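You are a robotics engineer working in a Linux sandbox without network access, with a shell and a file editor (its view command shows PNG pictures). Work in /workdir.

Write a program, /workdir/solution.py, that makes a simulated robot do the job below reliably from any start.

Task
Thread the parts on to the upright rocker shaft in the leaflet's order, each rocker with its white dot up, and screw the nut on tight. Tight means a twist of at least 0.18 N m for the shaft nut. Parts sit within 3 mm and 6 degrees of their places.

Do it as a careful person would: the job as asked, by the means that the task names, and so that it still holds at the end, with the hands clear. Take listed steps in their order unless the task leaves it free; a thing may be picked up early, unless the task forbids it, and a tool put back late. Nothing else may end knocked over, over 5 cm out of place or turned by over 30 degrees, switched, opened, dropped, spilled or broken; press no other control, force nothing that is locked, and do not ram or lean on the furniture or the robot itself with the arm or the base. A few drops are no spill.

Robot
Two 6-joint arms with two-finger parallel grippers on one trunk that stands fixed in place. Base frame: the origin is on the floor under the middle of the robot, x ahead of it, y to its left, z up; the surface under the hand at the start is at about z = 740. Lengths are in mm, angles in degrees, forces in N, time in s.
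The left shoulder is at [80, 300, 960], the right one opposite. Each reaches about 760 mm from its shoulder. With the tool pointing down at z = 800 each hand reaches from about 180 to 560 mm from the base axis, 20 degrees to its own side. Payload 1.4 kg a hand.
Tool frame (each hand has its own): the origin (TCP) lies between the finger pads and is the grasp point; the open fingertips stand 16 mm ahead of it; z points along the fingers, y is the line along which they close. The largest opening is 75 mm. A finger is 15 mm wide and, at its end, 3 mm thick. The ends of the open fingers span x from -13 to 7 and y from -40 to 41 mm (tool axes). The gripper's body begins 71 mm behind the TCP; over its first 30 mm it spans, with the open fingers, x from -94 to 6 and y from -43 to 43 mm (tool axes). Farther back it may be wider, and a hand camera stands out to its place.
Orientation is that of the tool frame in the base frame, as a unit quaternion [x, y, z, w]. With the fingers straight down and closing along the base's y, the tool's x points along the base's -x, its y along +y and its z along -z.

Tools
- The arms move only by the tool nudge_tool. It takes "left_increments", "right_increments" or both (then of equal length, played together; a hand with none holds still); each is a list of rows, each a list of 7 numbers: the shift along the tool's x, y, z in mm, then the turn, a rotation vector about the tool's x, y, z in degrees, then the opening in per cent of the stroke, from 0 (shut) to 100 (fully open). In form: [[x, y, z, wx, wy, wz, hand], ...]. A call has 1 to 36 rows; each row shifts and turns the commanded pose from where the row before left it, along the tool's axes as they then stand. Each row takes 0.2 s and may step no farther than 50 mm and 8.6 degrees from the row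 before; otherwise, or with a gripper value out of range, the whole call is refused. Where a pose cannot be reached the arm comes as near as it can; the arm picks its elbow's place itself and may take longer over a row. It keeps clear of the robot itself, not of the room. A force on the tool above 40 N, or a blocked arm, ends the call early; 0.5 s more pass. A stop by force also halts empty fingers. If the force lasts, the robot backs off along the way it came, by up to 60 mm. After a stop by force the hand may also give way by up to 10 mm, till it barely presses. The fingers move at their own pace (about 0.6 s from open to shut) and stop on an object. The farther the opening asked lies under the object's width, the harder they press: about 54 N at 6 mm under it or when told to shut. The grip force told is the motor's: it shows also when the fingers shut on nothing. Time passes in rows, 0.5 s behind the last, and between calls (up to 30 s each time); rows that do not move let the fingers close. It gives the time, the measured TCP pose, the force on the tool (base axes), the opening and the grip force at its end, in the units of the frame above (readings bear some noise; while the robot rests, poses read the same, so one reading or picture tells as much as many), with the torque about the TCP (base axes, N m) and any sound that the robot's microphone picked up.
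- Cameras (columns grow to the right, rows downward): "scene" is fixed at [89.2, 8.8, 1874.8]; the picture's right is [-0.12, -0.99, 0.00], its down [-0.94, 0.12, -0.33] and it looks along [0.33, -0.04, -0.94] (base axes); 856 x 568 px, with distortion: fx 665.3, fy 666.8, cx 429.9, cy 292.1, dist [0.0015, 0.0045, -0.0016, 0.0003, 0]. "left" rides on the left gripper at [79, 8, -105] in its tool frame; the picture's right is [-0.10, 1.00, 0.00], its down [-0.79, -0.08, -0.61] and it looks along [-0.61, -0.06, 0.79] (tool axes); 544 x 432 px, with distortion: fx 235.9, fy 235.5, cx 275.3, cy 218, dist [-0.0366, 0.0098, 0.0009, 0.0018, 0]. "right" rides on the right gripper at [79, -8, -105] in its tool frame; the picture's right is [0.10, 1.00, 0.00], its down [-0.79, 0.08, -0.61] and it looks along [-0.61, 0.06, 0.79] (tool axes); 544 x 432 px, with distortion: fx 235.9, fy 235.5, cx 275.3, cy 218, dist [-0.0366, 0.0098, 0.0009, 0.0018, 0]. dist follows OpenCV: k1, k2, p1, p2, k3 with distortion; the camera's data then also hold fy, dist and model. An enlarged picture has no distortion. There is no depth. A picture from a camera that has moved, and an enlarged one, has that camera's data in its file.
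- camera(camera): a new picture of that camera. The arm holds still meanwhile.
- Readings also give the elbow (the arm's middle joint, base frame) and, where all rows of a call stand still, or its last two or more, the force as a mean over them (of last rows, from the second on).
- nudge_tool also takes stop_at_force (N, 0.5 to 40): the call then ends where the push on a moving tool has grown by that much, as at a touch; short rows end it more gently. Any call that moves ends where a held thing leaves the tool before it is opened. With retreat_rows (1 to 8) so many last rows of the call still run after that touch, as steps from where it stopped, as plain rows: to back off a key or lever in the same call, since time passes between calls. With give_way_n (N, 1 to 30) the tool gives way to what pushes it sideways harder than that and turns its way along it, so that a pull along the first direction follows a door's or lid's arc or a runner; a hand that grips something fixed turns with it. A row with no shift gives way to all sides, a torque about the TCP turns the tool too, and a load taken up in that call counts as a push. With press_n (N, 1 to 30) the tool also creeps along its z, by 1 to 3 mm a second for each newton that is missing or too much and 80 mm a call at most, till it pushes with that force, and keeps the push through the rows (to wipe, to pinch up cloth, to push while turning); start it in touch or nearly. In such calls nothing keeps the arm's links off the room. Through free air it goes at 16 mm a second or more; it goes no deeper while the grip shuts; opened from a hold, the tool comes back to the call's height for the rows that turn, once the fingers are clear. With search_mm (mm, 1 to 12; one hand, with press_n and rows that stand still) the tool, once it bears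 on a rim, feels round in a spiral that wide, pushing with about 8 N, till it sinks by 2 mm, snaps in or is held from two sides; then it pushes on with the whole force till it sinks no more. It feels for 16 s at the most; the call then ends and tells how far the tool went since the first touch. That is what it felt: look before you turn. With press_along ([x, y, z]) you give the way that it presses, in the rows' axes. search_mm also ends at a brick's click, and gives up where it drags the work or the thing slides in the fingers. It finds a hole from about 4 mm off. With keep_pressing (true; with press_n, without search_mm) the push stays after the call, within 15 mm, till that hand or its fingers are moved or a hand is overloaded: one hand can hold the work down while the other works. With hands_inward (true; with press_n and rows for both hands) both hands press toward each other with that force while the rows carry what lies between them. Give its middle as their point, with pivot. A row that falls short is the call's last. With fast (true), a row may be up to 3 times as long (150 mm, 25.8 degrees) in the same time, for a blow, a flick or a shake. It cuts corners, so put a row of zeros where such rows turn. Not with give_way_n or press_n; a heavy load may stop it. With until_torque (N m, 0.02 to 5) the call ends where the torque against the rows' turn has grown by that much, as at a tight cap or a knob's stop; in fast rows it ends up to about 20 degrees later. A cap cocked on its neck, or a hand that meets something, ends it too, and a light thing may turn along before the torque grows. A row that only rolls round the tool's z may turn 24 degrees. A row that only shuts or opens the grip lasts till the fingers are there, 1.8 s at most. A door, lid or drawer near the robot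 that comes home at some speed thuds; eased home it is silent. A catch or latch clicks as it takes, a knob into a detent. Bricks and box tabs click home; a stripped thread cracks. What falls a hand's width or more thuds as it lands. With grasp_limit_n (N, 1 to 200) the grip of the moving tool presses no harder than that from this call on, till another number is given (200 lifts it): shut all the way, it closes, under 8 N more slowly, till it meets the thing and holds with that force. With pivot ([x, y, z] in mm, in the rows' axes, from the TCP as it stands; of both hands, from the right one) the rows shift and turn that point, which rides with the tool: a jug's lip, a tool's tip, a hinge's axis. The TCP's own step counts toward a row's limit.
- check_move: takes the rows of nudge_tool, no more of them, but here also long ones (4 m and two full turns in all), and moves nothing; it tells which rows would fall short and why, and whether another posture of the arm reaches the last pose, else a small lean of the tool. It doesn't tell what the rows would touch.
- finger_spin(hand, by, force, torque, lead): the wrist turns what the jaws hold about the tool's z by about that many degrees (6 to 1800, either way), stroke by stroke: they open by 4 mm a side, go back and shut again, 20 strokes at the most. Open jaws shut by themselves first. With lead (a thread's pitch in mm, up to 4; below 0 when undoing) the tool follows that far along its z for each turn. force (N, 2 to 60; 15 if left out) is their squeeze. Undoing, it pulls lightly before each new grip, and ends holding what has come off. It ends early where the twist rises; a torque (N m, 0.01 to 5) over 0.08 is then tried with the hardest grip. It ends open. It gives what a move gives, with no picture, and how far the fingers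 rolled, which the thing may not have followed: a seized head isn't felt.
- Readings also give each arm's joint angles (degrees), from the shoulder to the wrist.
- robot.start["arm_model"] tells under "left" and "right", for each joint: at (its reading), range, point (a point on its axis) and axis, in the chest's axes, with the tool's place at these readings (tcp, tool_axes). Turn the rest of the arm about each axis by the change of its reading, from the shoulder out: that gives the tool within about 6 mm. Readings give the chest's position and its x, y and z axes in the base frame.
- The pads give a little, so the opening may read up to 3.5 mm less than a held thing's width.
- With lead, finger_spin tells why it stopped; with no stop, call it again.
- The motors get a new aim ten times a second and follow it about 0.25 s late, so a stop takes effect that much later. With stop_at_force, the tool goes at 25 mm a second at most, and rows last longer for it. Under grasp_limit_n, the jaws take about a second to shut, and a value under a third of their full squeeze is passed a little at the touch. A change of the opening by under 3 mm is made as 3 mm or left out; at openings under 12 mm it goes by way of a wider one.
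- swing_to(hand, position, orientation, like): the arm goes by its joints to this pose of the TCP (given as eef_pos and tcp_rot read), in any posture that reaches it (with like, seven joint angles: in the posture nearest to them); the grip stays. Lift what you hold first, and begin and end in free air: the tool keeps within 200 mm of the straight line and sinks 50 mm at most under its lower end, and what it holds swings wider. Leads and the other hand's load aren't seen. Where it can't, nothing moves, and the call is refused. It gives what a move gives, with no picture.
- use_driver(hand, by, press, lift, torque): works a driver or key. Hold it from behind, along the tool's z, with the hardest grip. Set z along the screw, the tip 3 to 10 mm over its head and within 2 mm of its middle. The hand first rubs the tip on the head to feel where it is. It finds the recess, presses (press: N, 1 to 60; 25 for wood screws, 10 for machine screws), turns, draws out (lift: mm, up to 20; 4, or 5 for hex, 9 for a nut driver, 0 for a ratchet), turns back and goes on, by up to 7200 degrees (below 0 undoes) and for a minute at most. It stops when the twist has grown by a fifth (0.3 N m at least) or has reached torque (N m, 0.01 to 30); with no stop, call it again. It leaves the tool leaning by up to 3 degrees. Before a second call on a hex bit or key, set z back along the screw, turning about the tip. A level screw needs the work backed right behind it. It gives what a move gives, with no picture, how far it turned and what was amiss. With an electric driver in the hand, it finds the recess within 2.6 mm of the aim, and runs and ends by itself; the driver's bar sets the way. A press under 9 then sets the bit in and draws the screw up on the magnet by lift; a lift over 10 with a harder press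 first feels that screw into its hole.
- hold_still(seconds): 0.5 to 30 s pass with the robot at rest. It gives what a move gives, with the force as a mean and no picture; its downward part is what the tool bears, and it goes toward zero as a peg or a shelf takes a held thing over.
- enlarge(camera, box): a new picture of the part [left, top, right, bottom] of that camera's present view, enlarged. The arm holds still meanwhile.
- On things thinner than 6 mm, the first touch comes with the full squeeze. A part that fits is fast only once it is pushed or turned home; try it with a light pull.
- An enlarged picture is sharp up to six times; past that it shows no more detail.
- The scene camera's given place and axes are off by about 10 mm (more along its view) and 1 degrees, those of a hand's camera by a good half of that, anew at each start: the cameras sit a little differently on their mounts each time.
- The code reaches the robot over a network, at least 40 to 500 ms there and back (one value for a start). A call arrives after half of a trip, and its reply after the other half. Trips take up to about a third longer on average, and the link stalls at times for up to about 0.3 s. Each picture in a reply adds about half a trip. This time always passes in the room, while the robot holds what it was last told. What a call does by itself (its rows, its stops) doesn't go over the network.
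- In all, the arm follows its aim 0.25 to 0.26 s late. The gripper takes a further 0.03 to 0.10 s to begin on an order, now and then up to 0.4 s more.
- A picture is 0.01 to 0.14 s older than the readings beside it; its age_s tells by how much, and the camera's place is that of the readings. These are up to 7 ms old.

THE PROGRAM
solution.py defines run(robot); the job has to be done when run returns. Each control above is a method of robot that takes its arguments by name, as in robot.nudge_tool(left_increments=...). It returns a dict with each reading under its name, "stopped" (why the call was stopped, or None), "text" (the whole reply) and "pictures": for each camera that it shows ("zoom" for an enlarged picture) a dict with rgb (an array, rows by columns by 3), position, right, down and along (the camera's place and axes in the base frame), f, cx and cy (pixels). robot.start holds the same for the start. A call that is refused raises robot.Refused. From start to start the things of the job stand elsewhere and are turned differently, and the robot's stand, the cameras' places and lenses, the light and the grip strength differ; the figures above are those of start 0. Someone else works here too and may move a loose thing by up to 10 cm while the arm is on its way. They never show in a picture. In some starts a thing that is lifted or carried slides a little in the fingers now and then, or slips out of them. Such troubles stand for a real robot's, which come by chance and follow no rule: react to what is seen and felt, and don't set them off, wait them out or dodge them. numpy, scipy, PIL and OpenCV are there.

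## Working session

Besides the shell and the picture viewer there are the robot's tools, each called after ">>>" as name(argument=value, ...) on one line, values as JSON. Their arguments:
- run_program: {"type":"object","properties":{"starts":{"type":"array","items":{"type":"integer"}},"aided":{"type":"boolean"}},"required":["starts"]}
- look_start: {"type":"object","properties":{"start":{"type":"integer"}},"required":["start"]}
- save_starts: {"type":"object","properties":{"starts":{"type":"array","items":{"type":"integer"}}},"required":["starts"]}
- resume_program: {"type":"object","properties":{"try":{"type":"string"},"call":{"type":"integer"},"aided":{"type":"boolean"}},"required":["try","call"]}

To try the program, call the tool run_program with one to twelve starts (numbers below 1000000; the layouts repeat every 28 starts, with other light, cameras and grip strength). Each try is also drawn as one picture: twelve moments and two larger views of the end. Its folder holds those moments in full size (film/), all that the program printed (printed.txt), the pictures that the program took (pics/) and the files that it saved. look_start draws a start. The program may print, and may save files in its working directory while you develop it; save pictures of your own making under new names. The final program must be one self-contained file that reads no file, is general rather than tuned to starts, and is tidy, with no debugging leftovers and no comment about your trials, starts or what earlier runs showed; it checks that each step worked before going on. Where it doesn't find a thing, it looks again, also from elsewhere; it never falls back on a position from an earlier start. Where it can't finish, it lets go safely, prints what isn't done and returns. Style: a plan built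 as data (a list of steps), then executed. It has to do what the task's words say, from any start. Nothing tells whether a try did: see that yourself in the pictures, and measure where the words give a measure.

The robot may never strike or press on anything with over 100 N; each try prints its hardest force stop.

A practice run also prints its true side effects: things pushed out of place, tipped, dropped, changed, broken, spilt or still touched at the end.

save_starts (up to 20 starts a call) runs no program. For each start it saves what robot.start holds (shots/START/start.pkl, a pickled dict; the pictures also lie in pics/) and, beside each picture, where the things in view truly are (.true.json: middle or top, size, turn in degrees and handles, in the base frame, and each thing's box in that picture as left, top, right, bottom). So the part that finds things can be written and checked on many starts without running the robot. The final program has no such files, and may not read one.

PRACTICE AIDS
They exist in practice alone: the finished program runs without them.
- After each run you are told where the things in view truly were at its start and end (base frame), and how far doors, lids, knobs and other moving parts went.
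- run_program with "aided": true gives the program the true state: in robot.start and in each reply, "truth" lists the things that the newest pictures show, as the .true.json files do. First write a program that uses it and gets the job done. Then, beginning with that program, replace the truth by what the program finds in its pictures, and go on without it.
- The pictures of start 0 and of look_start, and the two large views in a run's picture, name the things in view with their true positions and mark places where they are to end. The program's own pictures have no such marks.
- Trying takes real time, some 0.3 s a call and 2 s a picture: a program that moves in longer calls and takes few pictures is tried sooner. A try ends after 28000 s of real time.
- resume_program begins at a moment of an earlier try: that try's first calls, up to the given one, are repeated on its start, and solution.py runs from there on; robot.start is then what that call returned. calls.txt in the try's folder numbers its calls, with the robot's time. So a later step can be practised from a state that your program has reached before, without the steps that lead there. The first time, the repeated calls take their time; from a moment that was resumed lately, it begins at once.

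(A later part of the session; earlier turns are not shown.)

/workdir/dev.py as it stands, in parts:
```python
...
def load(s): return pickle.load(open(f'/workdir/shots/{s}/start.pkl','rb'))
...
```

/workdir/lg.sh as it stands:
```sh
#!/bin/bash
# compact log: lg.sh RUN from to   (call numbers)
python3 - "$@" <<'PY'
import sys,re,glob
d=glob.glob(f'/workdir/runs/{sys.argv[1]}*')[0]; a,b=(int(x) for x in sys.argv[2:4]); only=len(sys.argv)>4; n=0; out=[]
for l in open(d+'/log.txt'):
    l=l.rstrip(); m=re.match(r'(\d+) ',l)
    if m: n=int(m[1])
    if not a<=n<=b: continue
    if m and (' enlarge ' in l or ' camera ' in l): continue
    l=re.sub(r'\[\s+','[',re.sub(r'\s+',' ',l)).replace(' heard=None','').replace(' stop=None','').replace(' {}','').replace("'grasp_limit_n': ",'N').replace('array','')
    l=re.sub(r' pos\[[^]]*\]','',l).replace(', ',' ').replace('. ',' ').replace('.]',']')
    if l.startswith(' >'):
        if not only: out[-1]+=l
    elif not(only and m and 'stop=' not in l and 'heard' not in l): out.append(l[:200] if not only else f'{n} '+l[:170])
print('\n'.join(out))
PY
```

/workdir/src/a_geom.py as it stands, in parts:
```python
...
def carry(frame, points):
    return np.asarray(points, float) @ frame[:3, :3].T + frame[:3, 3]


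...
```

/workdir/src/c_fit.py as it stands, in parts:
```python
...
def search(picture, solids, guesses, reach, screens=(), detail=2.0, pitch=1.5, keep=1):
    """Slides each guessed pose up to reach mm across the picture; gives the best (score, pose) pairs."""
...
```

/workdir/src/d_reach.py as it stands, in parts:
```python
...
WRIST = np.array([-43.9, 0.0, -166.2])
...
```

>>> run_program(starts=[2], aided=true)

```text
start 2: the program ran to its end; ended at 242 s after 167 calls; force stops 0; side effects: none; picture: runs/021_start2/film.png
truly, at the start (base frame, mm): inlet rocker middle [512.0, 92.0, 747.0], turned 135.0 degrees; shaft pedestal middle [320.0, 188.0, 749.0], turned -82.0 degrees; exhaust rocker middle [274.0, -207.0, 747.0], turned 136.0 degrees; spacer spring middle [309.0, 36.0, 750.0], turned -92.0 degrees; inlet rocker middle [639.0, 214.0, 747.0], turned -34.0 degrees; shaft pedestal middle [296.0, -109.0, 749.0], turned 145.0 degrees; exhaust rocker middle [454.0, -214.0, 747.0], turned -167.0 degrees; spacer spring middle [291.0, 265.0, 750.0], turned -9.0 degrees; inlet rocker middle [500.0, -68.0, 747.0], turned 6.0 degrees; shaft pedestal middle [429.0, 177.0, 749.0], turned 31.0 degrees; exhaust rocker middle [534.0, -235.0, 747.0], turned -89.0 degrees; end collar middle [500.0, -15.0, 744.0], turned -62.0 degrees; shaft nut middle [579.0, 0.0, 747.0], turned -127.0 degrees; new nozzle middle [435.0, -330.0, 767.0], turned 90.0 degrees; new spacer middle [345.0, -330.0, 746.0], turned 90.0 degrees; rusty spacer middle [535.0, -330.0, 746.0], turned 90.0 degrees
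truly, at the end (base frame, mm): inlet rocker middle [512.0, 92.0, 747.0], turned 135.0 degrees; shaft pedestal middle [320.0, 188.0, 749.0], turned -82.0 degrees; exhaust rocker middle [274.0, -207.0, 747.0], turned 136.0 degrees; spacer spring middle [309.0, 36.0, 750.0], turned -92.0 degrees; inlet rocker middle [639.0, 214.0, 747.0], turned -34.0 degrees; shaft pedestal middle [296.0, -109.0, 749.0], turned 145.0 degrees; exhaust rocker middle [454.0, -214.0, 747.0], turned -167.0 degrees; spacer spring middle [291.0, 265.0, 750.0], turned -9.0 degrees; inlet rocker middle [500.0, -68.0, 747.0], turned 6.0 degrees; shaft pedestal middle [429.0, 177.0, 749.0], turned 31.0 degrees; exhaust rocker middle [534.0, -235.0, 747.0], turned -89.0 degrees; end collar middle [500.0, -15.0, 744.0], turned -62.0 degrees; shaft nut middle [579.0, 0.0, 747.0], turned -127.0 degrees; right spares cupboard door middle [479.0, 688.0, 920.0], turned to 0.0 degrees (shut 0.0, open 105.0); new spacer middle [345.0, -330.0, 746.0], turned 90.0 degrees
truly, parts that move: right spares cupboard door turns from 0 (shut) to 105 (open) degrees: 0 at the start, 0 to 0 on the way, 0 at the end
ot's body; short by 9.0 mm and 0.0 degrees; no clear posture reaches the last pose from here)", 'left hand would fall short': "row 33, 34, 35 (row 33: the arm would meet the robot's body; short by 9.0 mm and 0.0 degrees; no clear posture reaches the last pose from here)", 'truth': [{'name': 'inlet rocker', 'centre': [512.0, 92.0, 747.0], 'size': [71.0, 27.0, 14.0], 'yaw': 135.0, 'tilt': 0, 'foot_top_z': [740.0, 754.0]}, {'name': 'shaft pedestal', 'centre': [320.0, 188.0, 749.0], 'size': [48.0, 46.0, 18.0], 'yaw': -82.0, 'tilt': 0, 'foot_top_z': [740.0, 758.0]}, {'name': 'exhaust rocker', 'centre': [274.0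, -207.0, 747.0], 'size': [75.0, 27.0, 14.0], 'yaw': 136.0, 'tilt': 0, 'foot_top_z': [740.0, 754.0]}, {'name': 'spacer spring', 'centre': [309.0, 36.0, 750.0], 'size': [22.0, 22.0, 20.0], 'yaw': -92.0, 'tilt': 0, 'foot_top_z': [740.0, 760.0]}, {'name': 'inlet rocker', 'centre': [639.0, 214.0, 747.0], 'size': [71.0, 27.0, 14.0], 'yaw': -34.0, 'tilt': 0, 'foot_top_z': [740.0, 754.0]}, {'name': 'shaft pedestal', 'centre': [296.0, -109.0, 749.0], 'size': [48.0, 46.0, 18.0], 'yaw': 145.0, 'tilt': 0, 'foot_top_z': [740.0, 758.0]}, {'name': 'exhaust rocker', 'centre': [454.0, -214.0, 747.0], 'size': [75.0, 27.0, 14.0], 'yaw': -167.0, 'tilt': 0, 'foot_top_z': [740.0, 754.0]}, {'name': 'spacer spring', 'centre': [291.0, 265.0, 750.0], 'size': [22.0, 22.0, 20.0], 'yaw': -9.0, 'tilt': 0, 'foot_top_z': [740.0, 760.0]}, {'name': 'inlet rocker', 'centre': [500.0, -68.0, 747.0], 'size': [71.0, 27.0, 14.0], 'yaw': 6.0, 'tilt': 0, 'foot_top_z': [740.0, 754.0]}, {'name': 'shaft pedestal', 'centre': [429.0, 177.0, 749.0], 'size': [48.0, 46.0, 18.0], 'yaw': 31.0, 'tilt': 0, 'foot_top_z': [740.0, 758.0]}, {'name': 'exhaust rocker', 'centre': [534.0, -235.0, 747.0], 'size': [75.0, 27.0, 14.0], 'yaw': -89.0, 'tilt': 0, 'foot_top_z': [740.0, 754.0]}, {'name': 'end collar', 'centre': [500.0, -15.0, 744.0], 'size': [26.0, 26.0, 8.0], 'yaw': -62.0, 'tilt': 0, 'foot_top_z': [740.0, 748.0]}, {'name': 'shaft nut', 'centre': [579.0, 0.0, 747.0], 'size': [28.0, 28.0, 14.0], 'yaw': -127.0, 'tilt': 0, 'foot_top_z': [740.0, 754.0]}, {'name': 'right spares cupboard door', 'centre': [479.0, 688.0, 920.0], 'handles': [[430.0, 854.0, 1050.0]], 'moves': 'turns', 'axis': [0.0, 0.0, 1.0], 'pivot': [470.0, 476.0, 920.0], 'now': 0.0, 'shut_open': [0.0, 105.0]}, {'name': 'new spacer', 'centre': [345.0, -330.0, 746.0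], 'size': [24.0, 24.0, 12.0], 'yaw': 90.0, 'tilt': 0, 'foot_top_z': [740.0, 752.0]}]}
```

```bash
cd /workdir && head -c 7000 runs/021_start2/printed.txt | grep -v truth | head -90; cat > t30.py <<'EOF'
from dev import *
import re
R=pickle.load(open('runs/021_start2/body.pkl','rb'))
for y,z,h,l,T,o in R:
    s=o.get('left hand would fall short','')
    m=re.match(r'row (\d+)',s)
    if m:
        i=int(m[1])-1; why=re.search(r'\((.*?);',s)[1][:60]; t=T[i]
        print(y,z,h,l,'tip x',420-8*i,'cam',carry(t,[79,8,-105]).round(),'wrist',carry(t,WRIST).round(),why[4:],s[:14])
    else: print(y,z,h,l,s)
EOF
python3 t30.py
```

```text
near [-19.94   0.16 114.75  40.33  89.72  -0.18]
1 1 [ 0.07  0.63 -0.24  0.11  0.23  0.14] [-0.01 -0.12  0.15 -0.15 -0.04 -0.12]
1 -1 [-0.4  -0.59 -0.57  0.33 -0.53 -0.19] [0. 0. 0. 0. 0. 0.]
1 1 [-0.06  0.63  0.24 -0.22 -0.08 -0.05] [0. 0. 0. 0. 0. 0.]
1 -1 [-0.28 -0.42 -0.85  0.29 -0.43 -0.19] [0. 0. 0. 0. 0. 0.]
2 1 [ 0.06  0.45  0.38 -0.44  0.11  0.13] [0. 0. 0. 0. 0. 0.]
2 -1 [-0.44 -0.69 -0.5   0.22 -0.81 -0.59] [0. 0. 0. 0. 0. 0.]
2 1 [ 0.19  0.48  0.53 -0.57  0.41  0.37] [0. 0. 0. 0. 0. 0.]
2 -1 [-0.3  -0.58 -0.48  0.38 -0.68 -0.3 ] [0. 0. 0. 0. 0. 0.]
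5 1 [ 0.11  0.56  0.19 -0.23  0.04  0.17] [0. 0. 0. 0. 0. 0.]
5 -1 [-0.32 -0.5  -0.68  0.5  -0.51 -0.34] [0. 0. 0. 0. 0. 0.]
5 1 [ 0.17  0.57  0.05 -0.22  0.34  0.2 ] [0. 0. 0. 0. 0. 0.]
5 -1 [-0.45 -0.52 -0.58  0.35 -0.73 -0.4 ] [0. 0. 0. 0. 0. 0.]
15 1 [ 0.3   0.5   0.35 -0.3   0.33  0.09] [0. 0. 0. 0. 0. 0.]
15 -1 [-0.27 -0.44 -0.51  0.27 -0.3  -0.19] [ 0.   -0.   -0.02  0.02  0.    0.  ]
15 1 [ 0.21  0.52  0.24 -0.34  0.27  0.04] [0. 0. 0. 0. 0. 0.]
15 -1 [-0.38 -0.3  -0.7   0.49 -0.58 -0.34] [0. 0. 0. 0. 0. 0.]
step 1 [-0.18 -0.12 -0.48  0.28 -0.41 -0.26] [ 0.    0.02 -0.03  0.01  0.02  0.11]
step 1 [-0.1   0.05 -0.25 -0.03 -0.23  0.06] [ 0.11  0.03 -0.03  0.1   0.02 -0.12]
step 1 [ 0.02  0.24 -0.04 -0.23 -0.06  0.19] [ 0.08  0.01 -0.01  0.    0.03  0.07]
step 1 [ 0.16  0.43  0.04 -0.06  0.04  0.35] [ 0.06  0.01  0.12 -0.36  0.1   0.04]
step 1 [ 0.15  0.45  0.25 -0.28  0.03  0.5 ] [ 0.21  0.19 -0.01  0.03  0.21  0.05]
step 1 [ 0.27  0.69 -0.11 -0.11  0.29  0.62] [ 0.08 -0.03  0.56 -0.37 -0.06  0.07]
step 1 [ 0.18  0.62  0.09 -0.22  0.04  0.27] [ 0.29  0.27 -0.   -0.09  0.45  0.56]
step 1 [ 0.29  0.8  -0.14  0.02  0.21  0.38] [ 0.09  0.02  0.43 -0.44  0.04  0.08]
step 1 [ 0.22  0.67 -0.13  0.11  0.29  0.47] [ 0.27  0.33  0.2  -0.29  0.11  0.11]
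step 1 [ 0.19  0.52  0.22 -0.21  0.2   0.28] [ 0.22  0.36 -0.15  0.13  0.29  0.39]
step 1 [ 0.17  0.58  0.19 -0.3   0.3   0.4 ] [ 0.22  0.14  0.22 -0.12  0.09  0.07]
step 1 [ 0.27  0.58  0.24 -0.36  0.26  0.2 ] [ 0.1   0.21  0.15 -0.13  0.25  0.4 ]
step -1 [ 0.07  0.38  0.04 -0.16  0.05  0.  ] [0. 0. 0. 0. 0. 0.]
step -1 [ 0.08  0.18 -0.16  0.05  0.04 -0.04] [-0.21  0.01 -0.   -0.01 -0.19 -0.15]
step -1 [-0.13  0.   -0.39  0.25 -0.16 -0.25] [ 0.01 -0.03  0.03 -0.    0.    0.01]
step -1 [-0.23 -0.08 -0.5   0.24 -0.27 -0.11] [-0.11 -0.11 -0.1   0.21 -0.09 -0.34]
step -1 [-0.43 -0.31 -0.64  0.29 -0.51 -0.42] [ 0.01  0.03 -0.06  0.14  0.04  0.11]
step -1 [-0.42 -0.48 -0.45  0.18 -0.64 -0.54] [-0.22 -0.03 -0.39  0.31 -0.08 -0.09]
step -1 [-0.41 -0.34 -0.53  0.26 -0.51 -0.13] [-0.21 -0.34 -0.13  0.12 -0.33 -0.6 ]
step -1 [-0.43 -0.39 -0.8   0.37 -0.66 -0.28] [-0.18 -0.15  0.07  0.09 -0.05 -0.05]
step -1 [-0.3  -0.24 -0.51  0.19 -0.5  -0.5 ] [-0.33 -0.34 -0.49  0.39 -0.37  0.01]
step -1 [-0.38 -0.48 -0.59  0.17 -0.66 -0.56] [-0.12  0.04 -0.12  0.21 -0.04 -0.14]
step -1 [-0.49 -0.44 -0.58  0.42 -0.8  -0.35] [-0.09 -0.24 -0.21 -0.04 -0.06 -0.4 ]
step -1 [-0.63 -0.63 -0.41  0.24 -1.   -0.61] [-0.06 -0.   -0.37  0.38 -0.    0.06]
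far [-19.51  10.55 101.68  45.49  90.19   0.76]
1 1 [2.02 2.72 0.91 0.95 0.11 0.25] [0. 0. 0. 0. 0. 0.]
1 -1 [-0.04  0.72 -1.06  1.11 -0.24  0.1 ] [0. 0. 0. 0. 0. 0.]
1 1 [1.98 3.31 0.48 0.48 0.24 0.65] [0. 0. 0. 0. 0. 0.]
1 -1 [-0.16  1.1  -1.06 -0.06 -0.48 -0.2 ] [0. 0. 0. 0. 0. 0.]
2 1 [ 1.93  3.67  0.62 -0.86  0.12  0.48] [0. 0. 0. 0. 0. 0.]
2 -1 [-0.19  1.38 -1.28 -0.38 -0.63 -0.01] [0. 0. 0. 0. 0. 0.]
2 1 [ 1.88  3.76  0.72 -1.55  0.01  0.4 ] [0. 0. 0. 0. 0. 0.]
2 -1 [-0.23  1.6  -1.44 -0.52 -0.45 -0.14] [0. 0. 0. 0. 0. 0.]
5 1 [ 1.91  3.9   0.73 -1.92  0.14  0.45] [0. 0. 0. 0. 0. 0.]
5 -1 [-0.17  1.82 -1.56 -0.7  -0.49 -0.06] [0. 0. 0. 0. 0. 0.]
5 1 [ 1.88  4.11  0.52 -1.89  0.22  0.55] [0. 0. 0. 0. 0. 0.]
5 -1 [-0.21  1.7  -0.99 -2.05 -0.6  -0.15] [0. 0. 0. 0. 0. 0.]
15 1 [ 1.87  4.16  0.49 -1.97 -0.09  0.38] [0. 0. 0. 0. 0. 0.]
15 -1 [-0.17  1.82 -1.3  -1.53 -0.43 -0.13] [0. 0. 0. 0. 0. 0.]
15 1 [ 1.88  4.19  0.55 -2.33  0.27  0.69] [0. 0. 0. 0. 0. 0.]
15 -1 [-0.2   1.76 -1.14 -1.83 -0.64 -0.34] [-0.02  0.01 -0.01  0.   -0.01 -0.01]
step 1 [-0.03  1.97 -0.96 -2.03 -0.45 -0.17] [ 0.02 -0.01  0.01 -0.    0.01  0.01]
step 1 [ 0.06  2.17 -0.78 -2.2  -0.29 -0.07] [ 0.1   0.    0.02 -0.02  0.04  0.1 ]
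step 1 [ 0.09  2.38 -0.66 -2.2  -0.22  0.1 ] [ 0.17 -0.    0.07 -0.2   0.13  0.03]
step 1 [ 0.28  2.57 -0.44 -2.41 -0.05  0.18] [ 0.02  0.02 -0.02  0.01  0.03  0.13]
step 1 [ 0.43  2.8  -0.53 -1.97 -0.07  0.23] [ 0.05 -0.03  0.29 -0.64  0.21  0.15]
step 1 [ 0.6   2.99 -0.35 -2.13 -0.    0.32] [ 0.02  0.01  0.02 -0.04  0.14  0.11]
step 1 [ 0.85  3.21 -0.25 -2.12  0.33  0.52] [-0.04 -0.01  0.1  -0.21 -0.14  0.  ]
step 1 [ 1.04  3.39 -0.03 -2.32  0.53  0.71] [ 0.01  0.02 -0.02  0.    0.    0.01]
step 1 [ 1.22  3.55  0.11 -2.37  0.13  0.18] [ 0.02  0.04  0.06 -0.15  0.6   0.73]
step 1 [ 1.4   3.71  0.24 -2.3   0.09  0.26] [ 0.02  0.04  0.07 -0.27  0.24  0.11]
step 1 [ 1.59  3.95  0.32 -2.3   0.17  0.37] [ 0.01 -0.04  0.12 -0.2   0.12  0.1 ]
step 1 [ 1.79  4.16  0.4  -2.15  0.37  0.43] [-0.   -0.    0.12 -0.35 -0.01  0.13]
step -1 [ 1.61  3.95  0.21 -1.95  0.18  0.25] [-0.02  0.01 -0.01  0.   -0.01 -0.01]
step -1 [ 1.41  3.78 -0.   -1.76 -0.02  0.05] [-0.01 -0.02  0.01  0.02 -0.   -0.01]
step -1 [ 1.22  3.58 -0.18 -1.58 -0.2  -0.02] [-0.01  0.   -0.02  0.02 -0.03 -0.12]
step -1 [ 1.05  3.54 -0.54 -1.3  -0.23 -0.09] [-0.03 -0.16  0.16 -0.08 -0.16 -0.14]
step -1 [ 0.86  3.27 -0.62 -1.37 -0.44 -0.16] [-0.01  0.07 -0.12  0.27  0.01 -0.13]
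step -1 [ 0.67  3.05 -0.62 -1.52 -0.29 -0.28] [-0.01  0.02 -0.2   0.35 -0.35 -0.08]
step -1 [ 0.49  2.79 -0.66 -1.64 -0.52 -0.46] [-0.02  0.07 -0.17  0.32  0.03 -0.02]
step -1 [ 0.29  2.68 -0.86 -1.67 -0.54 -0.22] [ 0.   -0.09 -0.    0.23 -0.18 -0.44]
step -1 [ 0.12  2.5  -1.05 -1.48 -0.71 -0.28] [-0.03 -0.01 -0.01  0.01 -0.03 -0.14]
step -1 [ 0.05  2.31 -1.21 -1.39 -0.44  0.04] [-0.13 -0.01 -0.04  0.11 -0.47 -0.52]
step -1 [-0.11  2.04 -1.17 -1.58 -0.66 -0.11] [-0.05  0.07 -0.24  0.39  0.02 -0.05]
step -1 [-0.23  1.82 -1.24 -1.73 -0.85 -0.09] [-0.08  0.02 -0.14  0.35 -0.02 -0.21]
0 755 0 10 tip x 268 cam [171.   8. 857.] wrist [281.   0. 938.] 20: the arm would meet the robot's body row 20, 21, 22
0 755 0 30 tip x 300 cam [174.   8. 817.] wrist [250.   0. 932.] 16: the arm would meet the robot's body row 16, 17, 18
0 755 0 50 tip x 292 cam [152.   8. 771.] wrist [184.   0. 904.] 17: the arm would meet the robot's body row 17, 18, 19
0 755 -40 30 tip x 268 cam [177.  87. 817.] wrist [230.  32. 932.] 20: the arm would meet the robot's body row 20, 21, 22
0 755 40 30 tip x 276 cam [174. -75. 817.] wrist [238. -32. 932.] 19: the arm would meet the robot's body row 19, 20, 21
0 850 0 10 tip x 156 cam [ 59.   8. 952.] wrist [ 169.    0. 1033.] 34: the arm would meet the robot's body row 34, 35 (ro
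0 850 0 30 tip x 164 cam [ 38.   8. 912.] wrist [ 114.    0. 1027.] 33: the arm would meet the robot's body row 33, 34, 35
0 850 0 50 tip x 316 cam [176.   8. 866.] wrist [208.   0. 999.] 14: the arm would meet the robot's body row 14, 15, 16
0 850 -40 30 tip x 188 cam [ 97.  87. 912.] wrist [ 150.   32. 1027.] 30: the arm would meet the robot's body row 30, 31, 32
0 850 40 30 tip x 188 cam [ 86. -75. 912.] wrist [ 150.  -32. 1027.] 30: the arm would meet the robot's body row 30, 31, 32
100 755 0 10 tip x 268 cam [171. 108. 857.] wrist [281. 100. 938.] 20: the arm would meet the robot's body row 20, 21, 22
100 755 0 30 tip x 308 cam [182. 108. 817.] wrist [258. 100. 932.] 15: the arm would meet the robot's body row 15, 16, 17
100 755 0 50 tip x 284 cam [144. 108. 771.] wrist [176. 100. 904.] 18: the arm would meet the robot's body row 18, 19, 20
100 755 -40 30 tip x 268 cam [177. 187. 817.] wrist [230. 132. 932.] 20: the arm would meet the robot's body row 20, 21, 22
100 755 40 30 tip x 276 cam [174.  25. 817.] wrist [238.  68. 932.] 19: the arm would meet the robot's body row 19, 20, 21
100 850 0 10 tip x 156 cam [ 59. 108. 952.] wrist [ 169.  100. 1033.] 34: the arm would meet the robot's body row 34, 35 (ro
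100 850 0 30 tip x 164 cam [ 38. 108. 912.] wrist [ 114.  100. 1027.] 33: the arm would meet the robot's body row 33, 34, 35
100 850 0 50 tip x 316 cam [176. 108. 866.] wrist [208. 100. 999.] 14: the arm would meet the robot's body row 14, 15, 16
100 850 -40 30 tip x 188 cam [ 97. 187. 912.] wrist [ 150.  132. 1027.] 30: the arm would meet the robot's body row 30, 31, 32
100 850 40 30 tip x 188 cam [ 86.  25. 912.] wrist [ 150.   68. 1027.] 30: the arm would meet the robot's body row 30, 31, 32
200 755 0 10 tip x 268 cam [171. 208. 857.] wrist [281. 200. 938.] 20: the arm would meet the robot's body row 20, 21, 22
200 755 0 30 tip x 300 cam [174. 208. 817.] wrist [250. 200. 932.] 16: the arm would meet the robot's body row 16, 17, 18
200 755 0 50 tip x 292 cam [152. 208. 771.] wrist [184. 200. 904.] 17: the arm would meet the robot's body row 17, 18, 19
200 755 -40 30 tip x 268 cam [177. 287. 817.] wrist [230. 232. 932.] 20: the arm would meet the robot's body row 20, 21, 22
200 755 40 30 tip x 276 cam [174. 125. 817.] wrist [238. 168. 932.] 19: the arm would meet the robot's body row 19, 20, 21
200 850 0 10 tip x 156 cam [ 59. 208. 952.] wrist [ 169.  200. 1033.] 34: the arm would meet the robot's body row 34, 35 (ro
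200 850 0 30 tip x 188 cam [ 62. 208. 912.] wrist [ 138.  200. 1027.] 30: the arm would meet the robot's body row 30, 31, 32
200 850 0 50 tip x 316 cam [176. 208. 866.] wrist [208. 200. 999.] 14: the arm would meet the robot's body row 14, 15, 16
200 850 -40 30 tip x 220 cam [129. 287. 912.] wrist [ 182.  232. 1027.] 26: the arm would meet the robot's body row 26, 27, 28
200 850 40 30 tip x 188 cam [ 86. 125. 912.] wrist [ 150.  168. 1027.] 30: the arm would meet the robot's body row 30, 31, 32
300 755 0 10 tip x 268 cam [171. 308. 857.] wrist [281. 300. 938.] 20: the arm would meet the robot's body row 20, 21, 22
300 755 0 30 tip x 300 cam [174. 308. 817.] wrist [250. 300. 932.] 16: the arm would meet the robot's body row 16, 17, 18
300 755 0 50 tip x 316 cam [176. 308. 771.] wrist [208. 300. 904.] 14: joint 3 at its end (1 is at the shoulder) row 14, 15, 16
300 755 -40 30 tip x 268 cam [177. 387. 817.] wrist [230. 332. 932.] 20: the arm would meet the robot's body row 20, 21, 22
300 755 40 30 tip x 276 cam [174. 225. 817.] wrist [238. 268. 932.] 19: the arm would meet the robot's body row 19, 20, 21
300 850 0 10 tip x 236 cam [139. 308. 952.] wrist [ 249.  300. 1033.] 24: the arm would meet the robot's body row 24, 25, 26
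300 850 0 30 tip x 252 cam [126. 308. 912.] wrist [ 202.  300. 1027.] 22: the arm would meet the robot's body row 22, 23, 24
300 850 0 50 tip x 316 cam [176. 308. 866.] wrist [208. 300. 999.] 14: the arm would meet the robot's body row 14, 15, 16
300 850 -40 30 tip x 188 cam [ 97. 387. 912.] wrist [ 150.  332. 1027.] 30: the arm would meet the robot's body row 30, 31, 32
300 850 40 30 tip x 188 cam [ 86. 225. 912.] wrist [ 150.  268. 1027.] 30: the arm would meet the robot's body row 30, 31, 32
400 755 0 10 tip x 268 cam [171. 408. 857.] wrist [281. 400. 938.] 20: the arm would meet the robot's body row 20, 21, 22
400 755 0 30 tip x 300 cam [174. 408. 817.] wrist [250. 400. 932.] 16: the arm would meet the robot's body row 16, 17, 18
400 755 0 50 tip x 292 cam [152. 408. 771.] wrist [184. 400. 904.] 17: the arm would meet the robot's body row 17, 18, 19
400 755 -40 30 tip x 220 cam [129. 487. 817.] wrist [182. 432. 932.] 26: the arm would meet the robot's body row 26, 27, 28
400 755 40 30 tip x 276 cam [174. 325. 817.] wrist [238. 368. 932.] 19: the arm would meet the robot's body row 19, 20, 21
400 850 0 10 tip x 156 cam [ 59. 408. 952.] wrist [ 169.  400. 1033.] 34: the arm would meet the robot's body row 34, 35 (ro
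400 850 0 30 tip x 164 cam [ 38. 408. 912.] wrist [ 114.  400. 1027.] 33: the arm would meet the robot's body row 33, 34, 35
400 850 0 50 tip x 316 cam [176. 408. 866.] wrist [208. 400. 999.] 14: the arm would meet the robot's body row 14, 15, 16
400 850 -40 30 tip x 188 cam [ 97. 487. 912.] wrist [ 150.  432. 1027.] 30: the arm would meet the robot's body row 30, 31, 32
400 850 40 30 tip x 228 cam [126. 325. 912.] wrist [ 190.  368. 1027.] 25: the arm would meet the robot's body row 25, 26, 27
```

```bash
cd /workdir && grep -n "stop=[^N]" runs/021_start2/log.txt | cut -c1-260 | head -5; ls runs | tail -8; for r in 020_start2 020_start14; do ./lg.sh $r 0 2000 o | grep -E "stack|choice" | cut -c1-150; done
```

```text
60:60 t122.2 left rows10 g100 {} pos[407.0, 422.9, 943.4] o74.9 gf0.1 F[-0.5, -0.4, 2.6] T[-0.01, 0.08, 0.02] heard=None stop=stopped in row 5 (left hand): the arm was blocked (forearm on something outside); the commanded pose is now the measured one
017_start41
017_start5
017_start51
018_start2
019_start2
020_start14
020_start2
021_start2
46 ## choice take blue inlet rocker [632 228] -33 left (16 30 16) m7.4 (6.2 -73.8 -73.8 60.0 14.0) cpu0.4
77 ## stack d018 blue inlet rocker q0.74 [-0.4 -0 -0.2 -0.1 0.1 2.3] colour True dot True
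78 ## choice take pedestal [326 200] -82 left (90 30 0) m19.5 (15.0 0.2 0.2 60.0 0.0) cpu0.2
110 ## stack d027 pedestal q0.77 [-0.1 0.2 -0.1 0.1 -0.7 -0.6] colour False dot True
111 ## choice take red exhaust rocker [277 -198] 137 right (172 35 8) m18.3 (14.9 82.2 82.2 60.0 0.0) cpu0.3
145 ## stack d036 red exhaust rocker q0.81 [0.5 0.1 -0.1 -0 0 8.2] colour True dot True
146 ## choice take spring [287 275] -5 left (60 30 0) m19.5 (15.0 -65.9 -65.9 60.0 0.0) cpu0.1
176 ## stack d045 spring q0.89 [-0.6 -0.2 0.2 0.1 -0.2 -2.4] colour True dot True
177 ## choice take blue inlet rocker [496 -56] 6 left (0 35 0) m18.5 (14.4 -71.9 -89.8 60.0 0.0) cpu0.3
212 ## stack d054 blue inlet rocker q0.78 [0 0.4 -0.1 -0.1 0.1 -0.1] colour True dot True
213 ## choice take pedestal [290 -105] 145 left (98 30 8) m18.6 (14.5 -6.5 8.2 60.0 0.0) cpu0.2
249 ## stack d063 pedestal q0.53 [0 0.1 0.4 -0.4 -1.5 4.2] colour False dot True
250 ## choice take red exhaust rocker [457 -200] -167 right (188 35 8) m18.3 (14.4 80.7 98.2 60.0 0.0) cpu0.3
282 ## stack d072 red exhaust rocker q0.79 [0.3 -0.2 -0.1 -0.1 0.1 -4.8] colour False dot True
283 ## choice take spring [306 47] 0 left (330 40 0) m17.9 (15.0 -80.9 -80.9 60.0 0.0) cpu0.1
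311 ## stack d081 spring q0.90 [0.3 -0.2 0.3 0.1 -0.2 -4.9] colour True dot True
312 ## choice lay blue inlet rocker [510 104] 135 left (180 30 0) m4.9 (([328 -116]) 150) cpu2.7
332 ## choice take blue inlet rocker [326 -113] 150 right (180 35 0) m18.7 (14.5 75.4 90.2 60.0 0.0) cpu0.3
366 ## stack d091 blue inlet rocker q0.79 [-0.4 0.2 -0.3 -0.1 0.2 -1.3] colour True dot True
367 ## choice lay pedestal [421 196] 31 left (-90 30 0) m4.9 (([328 -116]) 0) cpu2.5
378 ## choice lay pedestal [421 196] 31 left (-90 30 0) m4.9 (([328 -116]) 0) cpu2.4
49 ## choice take blue inlet rocker [422 104] -83 right (164 30 16) m8.4 (12.1 61.2 73.8 60.0 0.0) cpu0.4
82 ## stack d018 blue inlet rocker q0.77 [0.4 -0.3 0 -0.1 0.1 0.1] colour True dot True
84 ## choice take pedestal [343 205] -60 left (82 35 8) m18.3 (14.5 -8.2 -8.2 60.0 0.0) cpu0.2
117 ## stack d027 pedestal q0.63 [0 -0.2 1 0 -1.5 -6.4] colour True dot True
119 ## choice take red exhaust rocker [333 -51] 135 right (180 35 0) m18.5 (14.4 71.9 89.8 60.0 0.0) cpu0.3
152 ## stack d036 red exhaust rocker q0.83 [0.4 -0.1 0.1 -0 0 0.4] colour True dot True
154 ## choice take spring [341 -189] 11 left (240 30 0) m19.5 (15.0 -53.8 -53.8 60.0 0.0) cpu0.1
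189 ## stack d045 spring q0.93 [-0.5 0.1 -0.1 -0.3 -0.1 4 ] colour True dot True
191 ## choice take blue inlet rocker [490 152] 56 left (-8 35 8) m18.3 (14.3 -78.4 -98.2 60.0 0.0) cpu0.3
223 ## stack d054 blue inlet rocker q0.77 [-0.4 -0.3 -0.3 0 0.1 5 ] colour True dot False
225 ## choice take pedestal [608 -116] -89 right (90 35 0) m19.2 (15.0 -0.2 -0.2 60.0 0.0) cpu0.2
257 ## stack d063 pedestal q0.83 [-0.2 -0.4 0.3 -0.2 -1.1 0.3] colour False dot True
259 ## choice take red exhaust rocker [531 -215] 90 right (188 30 8) m10.1 (13.0 36.0 97.8 60.0 0.0) cpu0.3
291 ## stack d072 red exhaust rocker q0.82 [0 0.2 -0.3 0 -0.1 -6.8] colour False dot True
293 ## choice take spring [312 127] 1 left (0 30 0) m19.5 (15.0 -53.8 -53.8 60.0 0.0) cpu0.1
310 ## choice take spring [312 127] 1 left (0 30 0) m19.5 (15.0 -53.8 -53.8 60.0 0.0) cpu0.1
```

```bash
cd /workdir && ./lg.sh 020_start2 111 146 | cut -c1-230; ./lg.sh 020_start2 367 387 o| cut -c1-200
```

```text
## choice take red exhaust rocker [277 -198] 137 right (172 35 8) m18.3 (14.9 82.2 82.2 60.0 0.0) cpu0.3
112 t215.5 right rows1 g64 {N200} o47.9 gf0.1 F[1.0 -2.6 1.0] T[-0.04 -0.03 0.04]
113 t220.5 right rows21 g64 o47.9 gf0.1 F[-0.6 -3.0 1.3] T[0.02 0.07 0.04] > come_down miss [1.3 2 2 0.1 -0.5 0.1] free 18
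# fit d028 come_down q0.77 d [-0.7 -0.2 0.6 -0.2 -0 -0.2] sd [7.4 6.9 2.3 0.6 0.6 3 ] cpu0.2
115 t222.7 right rows6 g64 o47.9 gf0.1 F[0.8 -0.2 2.2] T[0.02 0.07 0.03]
# extra {'right hand out of reach approached as far as the arm can': "row 4 (row 4: the arm would meet the robot's body; short by 4.0 mm and 0.0 degrees)" "right joints allow a turn about the tool's z > come_down miss [-0.1 0.5 -1
# fit d029 come_down q0.72 d [0.4 0.1 -0.2 0 -0.1 -0.4] sd [3.8 3.2 1.6 0.5 0.5 1 ] cpu0.1
117 t224.2 right rows4 g64 o47.9 gf0.2 F[0.2 0.9 1.9] T[0.02 0.09 -0.01]
# extra {'right hand out of reach approached as far as the arm can': "row 1 (row 1: the arm would meet the robot's body; short by 6.0 mm and 0.0 degrees)" "right joints allow a turn about the tool's z > come_down miss [0.3 0.6 -23
118 t225.7 right rows4 g64 o47.9 gf0.0 F[-0.6 -0.6 2.8] T[0.02 0.07 0.02] > come_down miss [-0.8 -0.1 0.2 0.3 -0 0.4] free 20
119 t226.9 right rows1 g0 o23.6 gf50.1 F[1.0 0.3 1.4] T[-0.02 0.1 0.07]
120 t229.0 right rows7 g0 o23.6 gf49.4 F[0.2 0.2 -2.7] T[0.05 0.03 0.0] > pick miss [-0.6 -0.9 0.2 0.1 -0.2 0 ] free 24
121 t237.6 right rows36 g0 o23.6 gf50.3 F[-1.9 -1.9 -3.5] T[0.0 -0.01 -0.06]
122 t241.3 right rows15 g0 o23.6 gf50.2 F[-7.2 -4.3 -4.3] T[0.05 -0.03 0.04] > aim_at_tip miss [0.6 -0.5 3 1 0.2 0.1] free 10
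# fit d030 see_load q0.72 d [0.1 0.2 -0.2 0.2 -0.2 0.3] sd [3 2 3 3 6 4] cpu0.3
# fit d031 see_shaft q0.85 d [0.8 -0.9 1.7 -0 -0.1 0 ] sd [1.8 2 2.1 0.3 0.3 0.3] cpu0.1
124 t243.4 right rows3 g0 o23.6 gf49.9 F[3.3 1.5 0.7] T[-0.03 0.05 -0.07] > aim_at_tip miss [0.9 -0.4 3.1 0.9 -0.3 0.1] free 19
# fit d032 see_load q0.75 d [0 -0 0 -0.1 -0.1 0 ] sd [1 1 1 1 1 1] cpu0.2
# fit d033 see_shaft q0.85 d [0.4 -0.6 0.5 0 -0.1 0 ] sd [1.3 1.6 1.3 0.3 0.3 0.3] cpu0.1
126 t245.3 right rows2 g0 o23.6 gf49.9 F[8.4 7.0 2.2] T[-0.05 0.07 -0.08] > aim_at_tip miss [-0.4 1 2.7 0.3 -0.2 0.1] free 20
127 t246.4 right rows2 g0 o23.6 gf50.1 F[0.6 -0.4 -2.4] T[-0.04 0.01 -0.03] > aim_at_tip miss [0.1 0.5 2.9 0.3 -0.3 -0 ] free 20
128 t247.6 right rows2 g0 o23.6 gf49.8 F[4.4 2.4 0.2] T[-0.05 0.01 0.01] > aim_at_tip miss [-2.2 -0.7 0.5 -0.2 0.2 0.1] free 20
129 t249.0 right rows2 g0 o23.6 gf49.8 F[-4.3 -3.5 -3.8] T[0.08 -0.02 0.03] > aim_at_tip miss [2.2 0.1 2.8 0.3 -0.3 -0.1] free 20
130 t250.1 right rows2 g0 o23.6 gf49.8 F[-3.2 -2.2 -2.8] T[0.04 0.01 -0.02] > aim_at_tip miss [-0.8 -0.2 -3 -0.1 0.3 0.1] free 20
131 t252.1 right rows6 g0 o23.6 gf49.6 F[2.5 1.2 1.0] T[-0.05 0.07 0.03] > lower miss [-0.2 -0 -0.5 0.1 -0.3 -0 ] free 20
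132 t255.4 right rows13 g0 o23.6 gf49.8 F[2.4 0.5 0.2] T[-0.04 0.03 -0.01] > lower miss [-0.7 -0.4 -0.3 -0.1 -0 -0 ] free 24
133 t256.4 right rows1 g0 {N6} o24.3 gf8.5 F[5.2 4.2 1.3] T[-0.06 0.09 0.01]
134 t259.4 right rows11 g0 o23.9 gf6.6 F[4.1 1.9 -0.9] T[-0.06 -0.05 -0.05] > lean_back miss [-2 -0.7 1.3 0.4 -0.4 0.4] free 33
135 t260.3 right rows1 g0 {N15} o23.9 gf14.6 F[4.4 2.0 -1.6] T[-0.07 0.01 0.04]
136 t261.5 right rows2 g0 o23.9 gf14.0 F[4.4 3.2 -1.4] T[-0.14 0.05 -0.03] > swing miss [-1.2 -1.8 1.5 -0.1 -0.2 0.1] free 34
137 t264.6 right rows12 g0 o23.9 gf14.3 F[0.3 -0.2 2.1] T[-0.01 0.1 0.04] > lower miss [-2 -2.3 -1.1 -0.2 -0.1 0.2] free 34
# fit d034 see_load q0.58 d [3.5 -0.1 -1 2.2 0 -0.1] sd [2 1 2 2 3 2] cpu0.1
# fit d035 see_shaft q0.66 d [2.2 0.7 0.6 0.1 -0.2 -0 ] sd [2.3 2.3 1.3 0.3 0.4 0.3] cpu0.2
139 t267.6 right rows7 g0 o23.9 gf14.4 F[0.0 -0.2 1.6] T[-0.03 0.09 0.0] > lower miss [-3.1 -1.4 -1.8 -0.5 -0.1 0.4] free 36
140 t268.7 right rows1 g52 o38.8 gf0.1 F[-1.0 -0.9 1.8] T[-0.06 0.06 -0.01]
141 t270.9 right rows7 g52 o38.8 gf0.0 F[1.6 2.1 -1.2] T[-0.01 -0.08 -0.08] > leave_seat miss [-3.8 -3.8 -2.8 -0.5 0.6 0.3] free 32
142 t279.0 right rows36 g52 o38.8 gf0.1 F[0.9 -2.8 0.3] T[0.02 -0.06 0.08]
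143 t280.1 right rows2 g52 o38.8 gf0.0 F[-0.3 0.1 -2.1] T[-0.06 -0.03 0.04] > park miss [-1.3 1.6 1.9 -0.3 -0.1 -0.2] free 15
## stack d036 red exhaust rocker q0.81 [0.5 0.1 -0.1 -0 0 8.2] colour True dot True
## truth [('sha' 793.0 -90.0 0) ('exh' 809.0 -82.0 0) ('inl' 777.0 -88.0 0)]
## choice take spring [287 275] -5 left (60 30 0) m19.5 (15.0 -65.9 -65.9 60.0 0.0) cpu0.1
367 ## choice lay pedestal [421 196] 31 left (-90 30 0) m4.9 (([328 -116]) 0) cpu2.5
370 # fit d092 come_down q0.89 d [1.4 0.5 0 0 0.1 0 ] sd [6.1 6.1 1 0.4 0.4 3 ] cpu0.2
372 # fit d093 come_down q0.89 d [-0.2 -0.4 0.3 0 0.1 -0.1] sd [1.5 1.5 1 0.4 0.4 1 ] cpu0.1
378 ## lump [424 196] ('pedestal' ([421 196]) 31)
378 ## choice lay pedestal [421 196] 31 left (-90 30 0) m4.9 (([328 -116]) 0) cpu2.4
381 # fit d094 come_down q0.88 d [1.2 -0.1 0.1 0 0 -0 ] sd [6.1 6.1 1 0.4 0.4 3 ] cpu0.2
383 # fit d095 come_down q0.88 d [-0.3 -0.2 0.1 0 0 -0.1] sd [1.5 1.5 1 0.4 0.4 1 ] cpu0.2
```

```bash
cd /workdir && ls runs/020_start2 | grep -E "^d0(3[0-6]|9[2-9])|^d10" | tr '\n' ' '; cat mk.py
```

```text
d030_see_load.jpg d031_see_shaft.jpg d032_see_load.jpg d033_see_shaft.jpg d034_see_load.jpg d035_see_shaft.jpg d036_stack.jpg d092_come_down.jpg d093_come_down.jpg d094_come_down.jpg d095_come_down.jpg import sys,cv2,numpy as np
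# mk.py out cols scale files...
out,cols,sc=sys.argv[1],int(sys.argv[2]),float(sys.argv[3])
ims=[cv2.imread(f) for f in sys.argv[4:]]
H=max(i.shape[0] for i in ims);W=max(i.shape[1] for i in ims)
o=[]
for f,i in zip(sys.argv[4:],ims):
    i=cv2.copyMakeBorder(i,0,H-i.shape[0],0,W-i.shape[1],0); i=cv2.resize(i,None,fx=sc,fy=sc,interpolation=cv2.INTER_AREA)
    cv2.putText(i,f.split('/')[-1][:-4],(4,16),0,.5,(0,255,255),1); o.append(i)
while len(o)%cols: o.append(o[0]*0)
cv2.imwrite(out,np.vstack([np.hstack(o[i:i+cols]) for i in range(0,len(o),cols)]))
```

```bash
cd /workdir && r=runs/020_start2; python3 mk.py view/a.png 3 0.7 $r/d032_see_load.jpg $r/d034_see_load.jpg $r/d035_see_shaft.jpg $r/d036_stack.jpg $r/d092_come_down.jpg $r/d093_come_down.jpg
```

```text
(no output)
```

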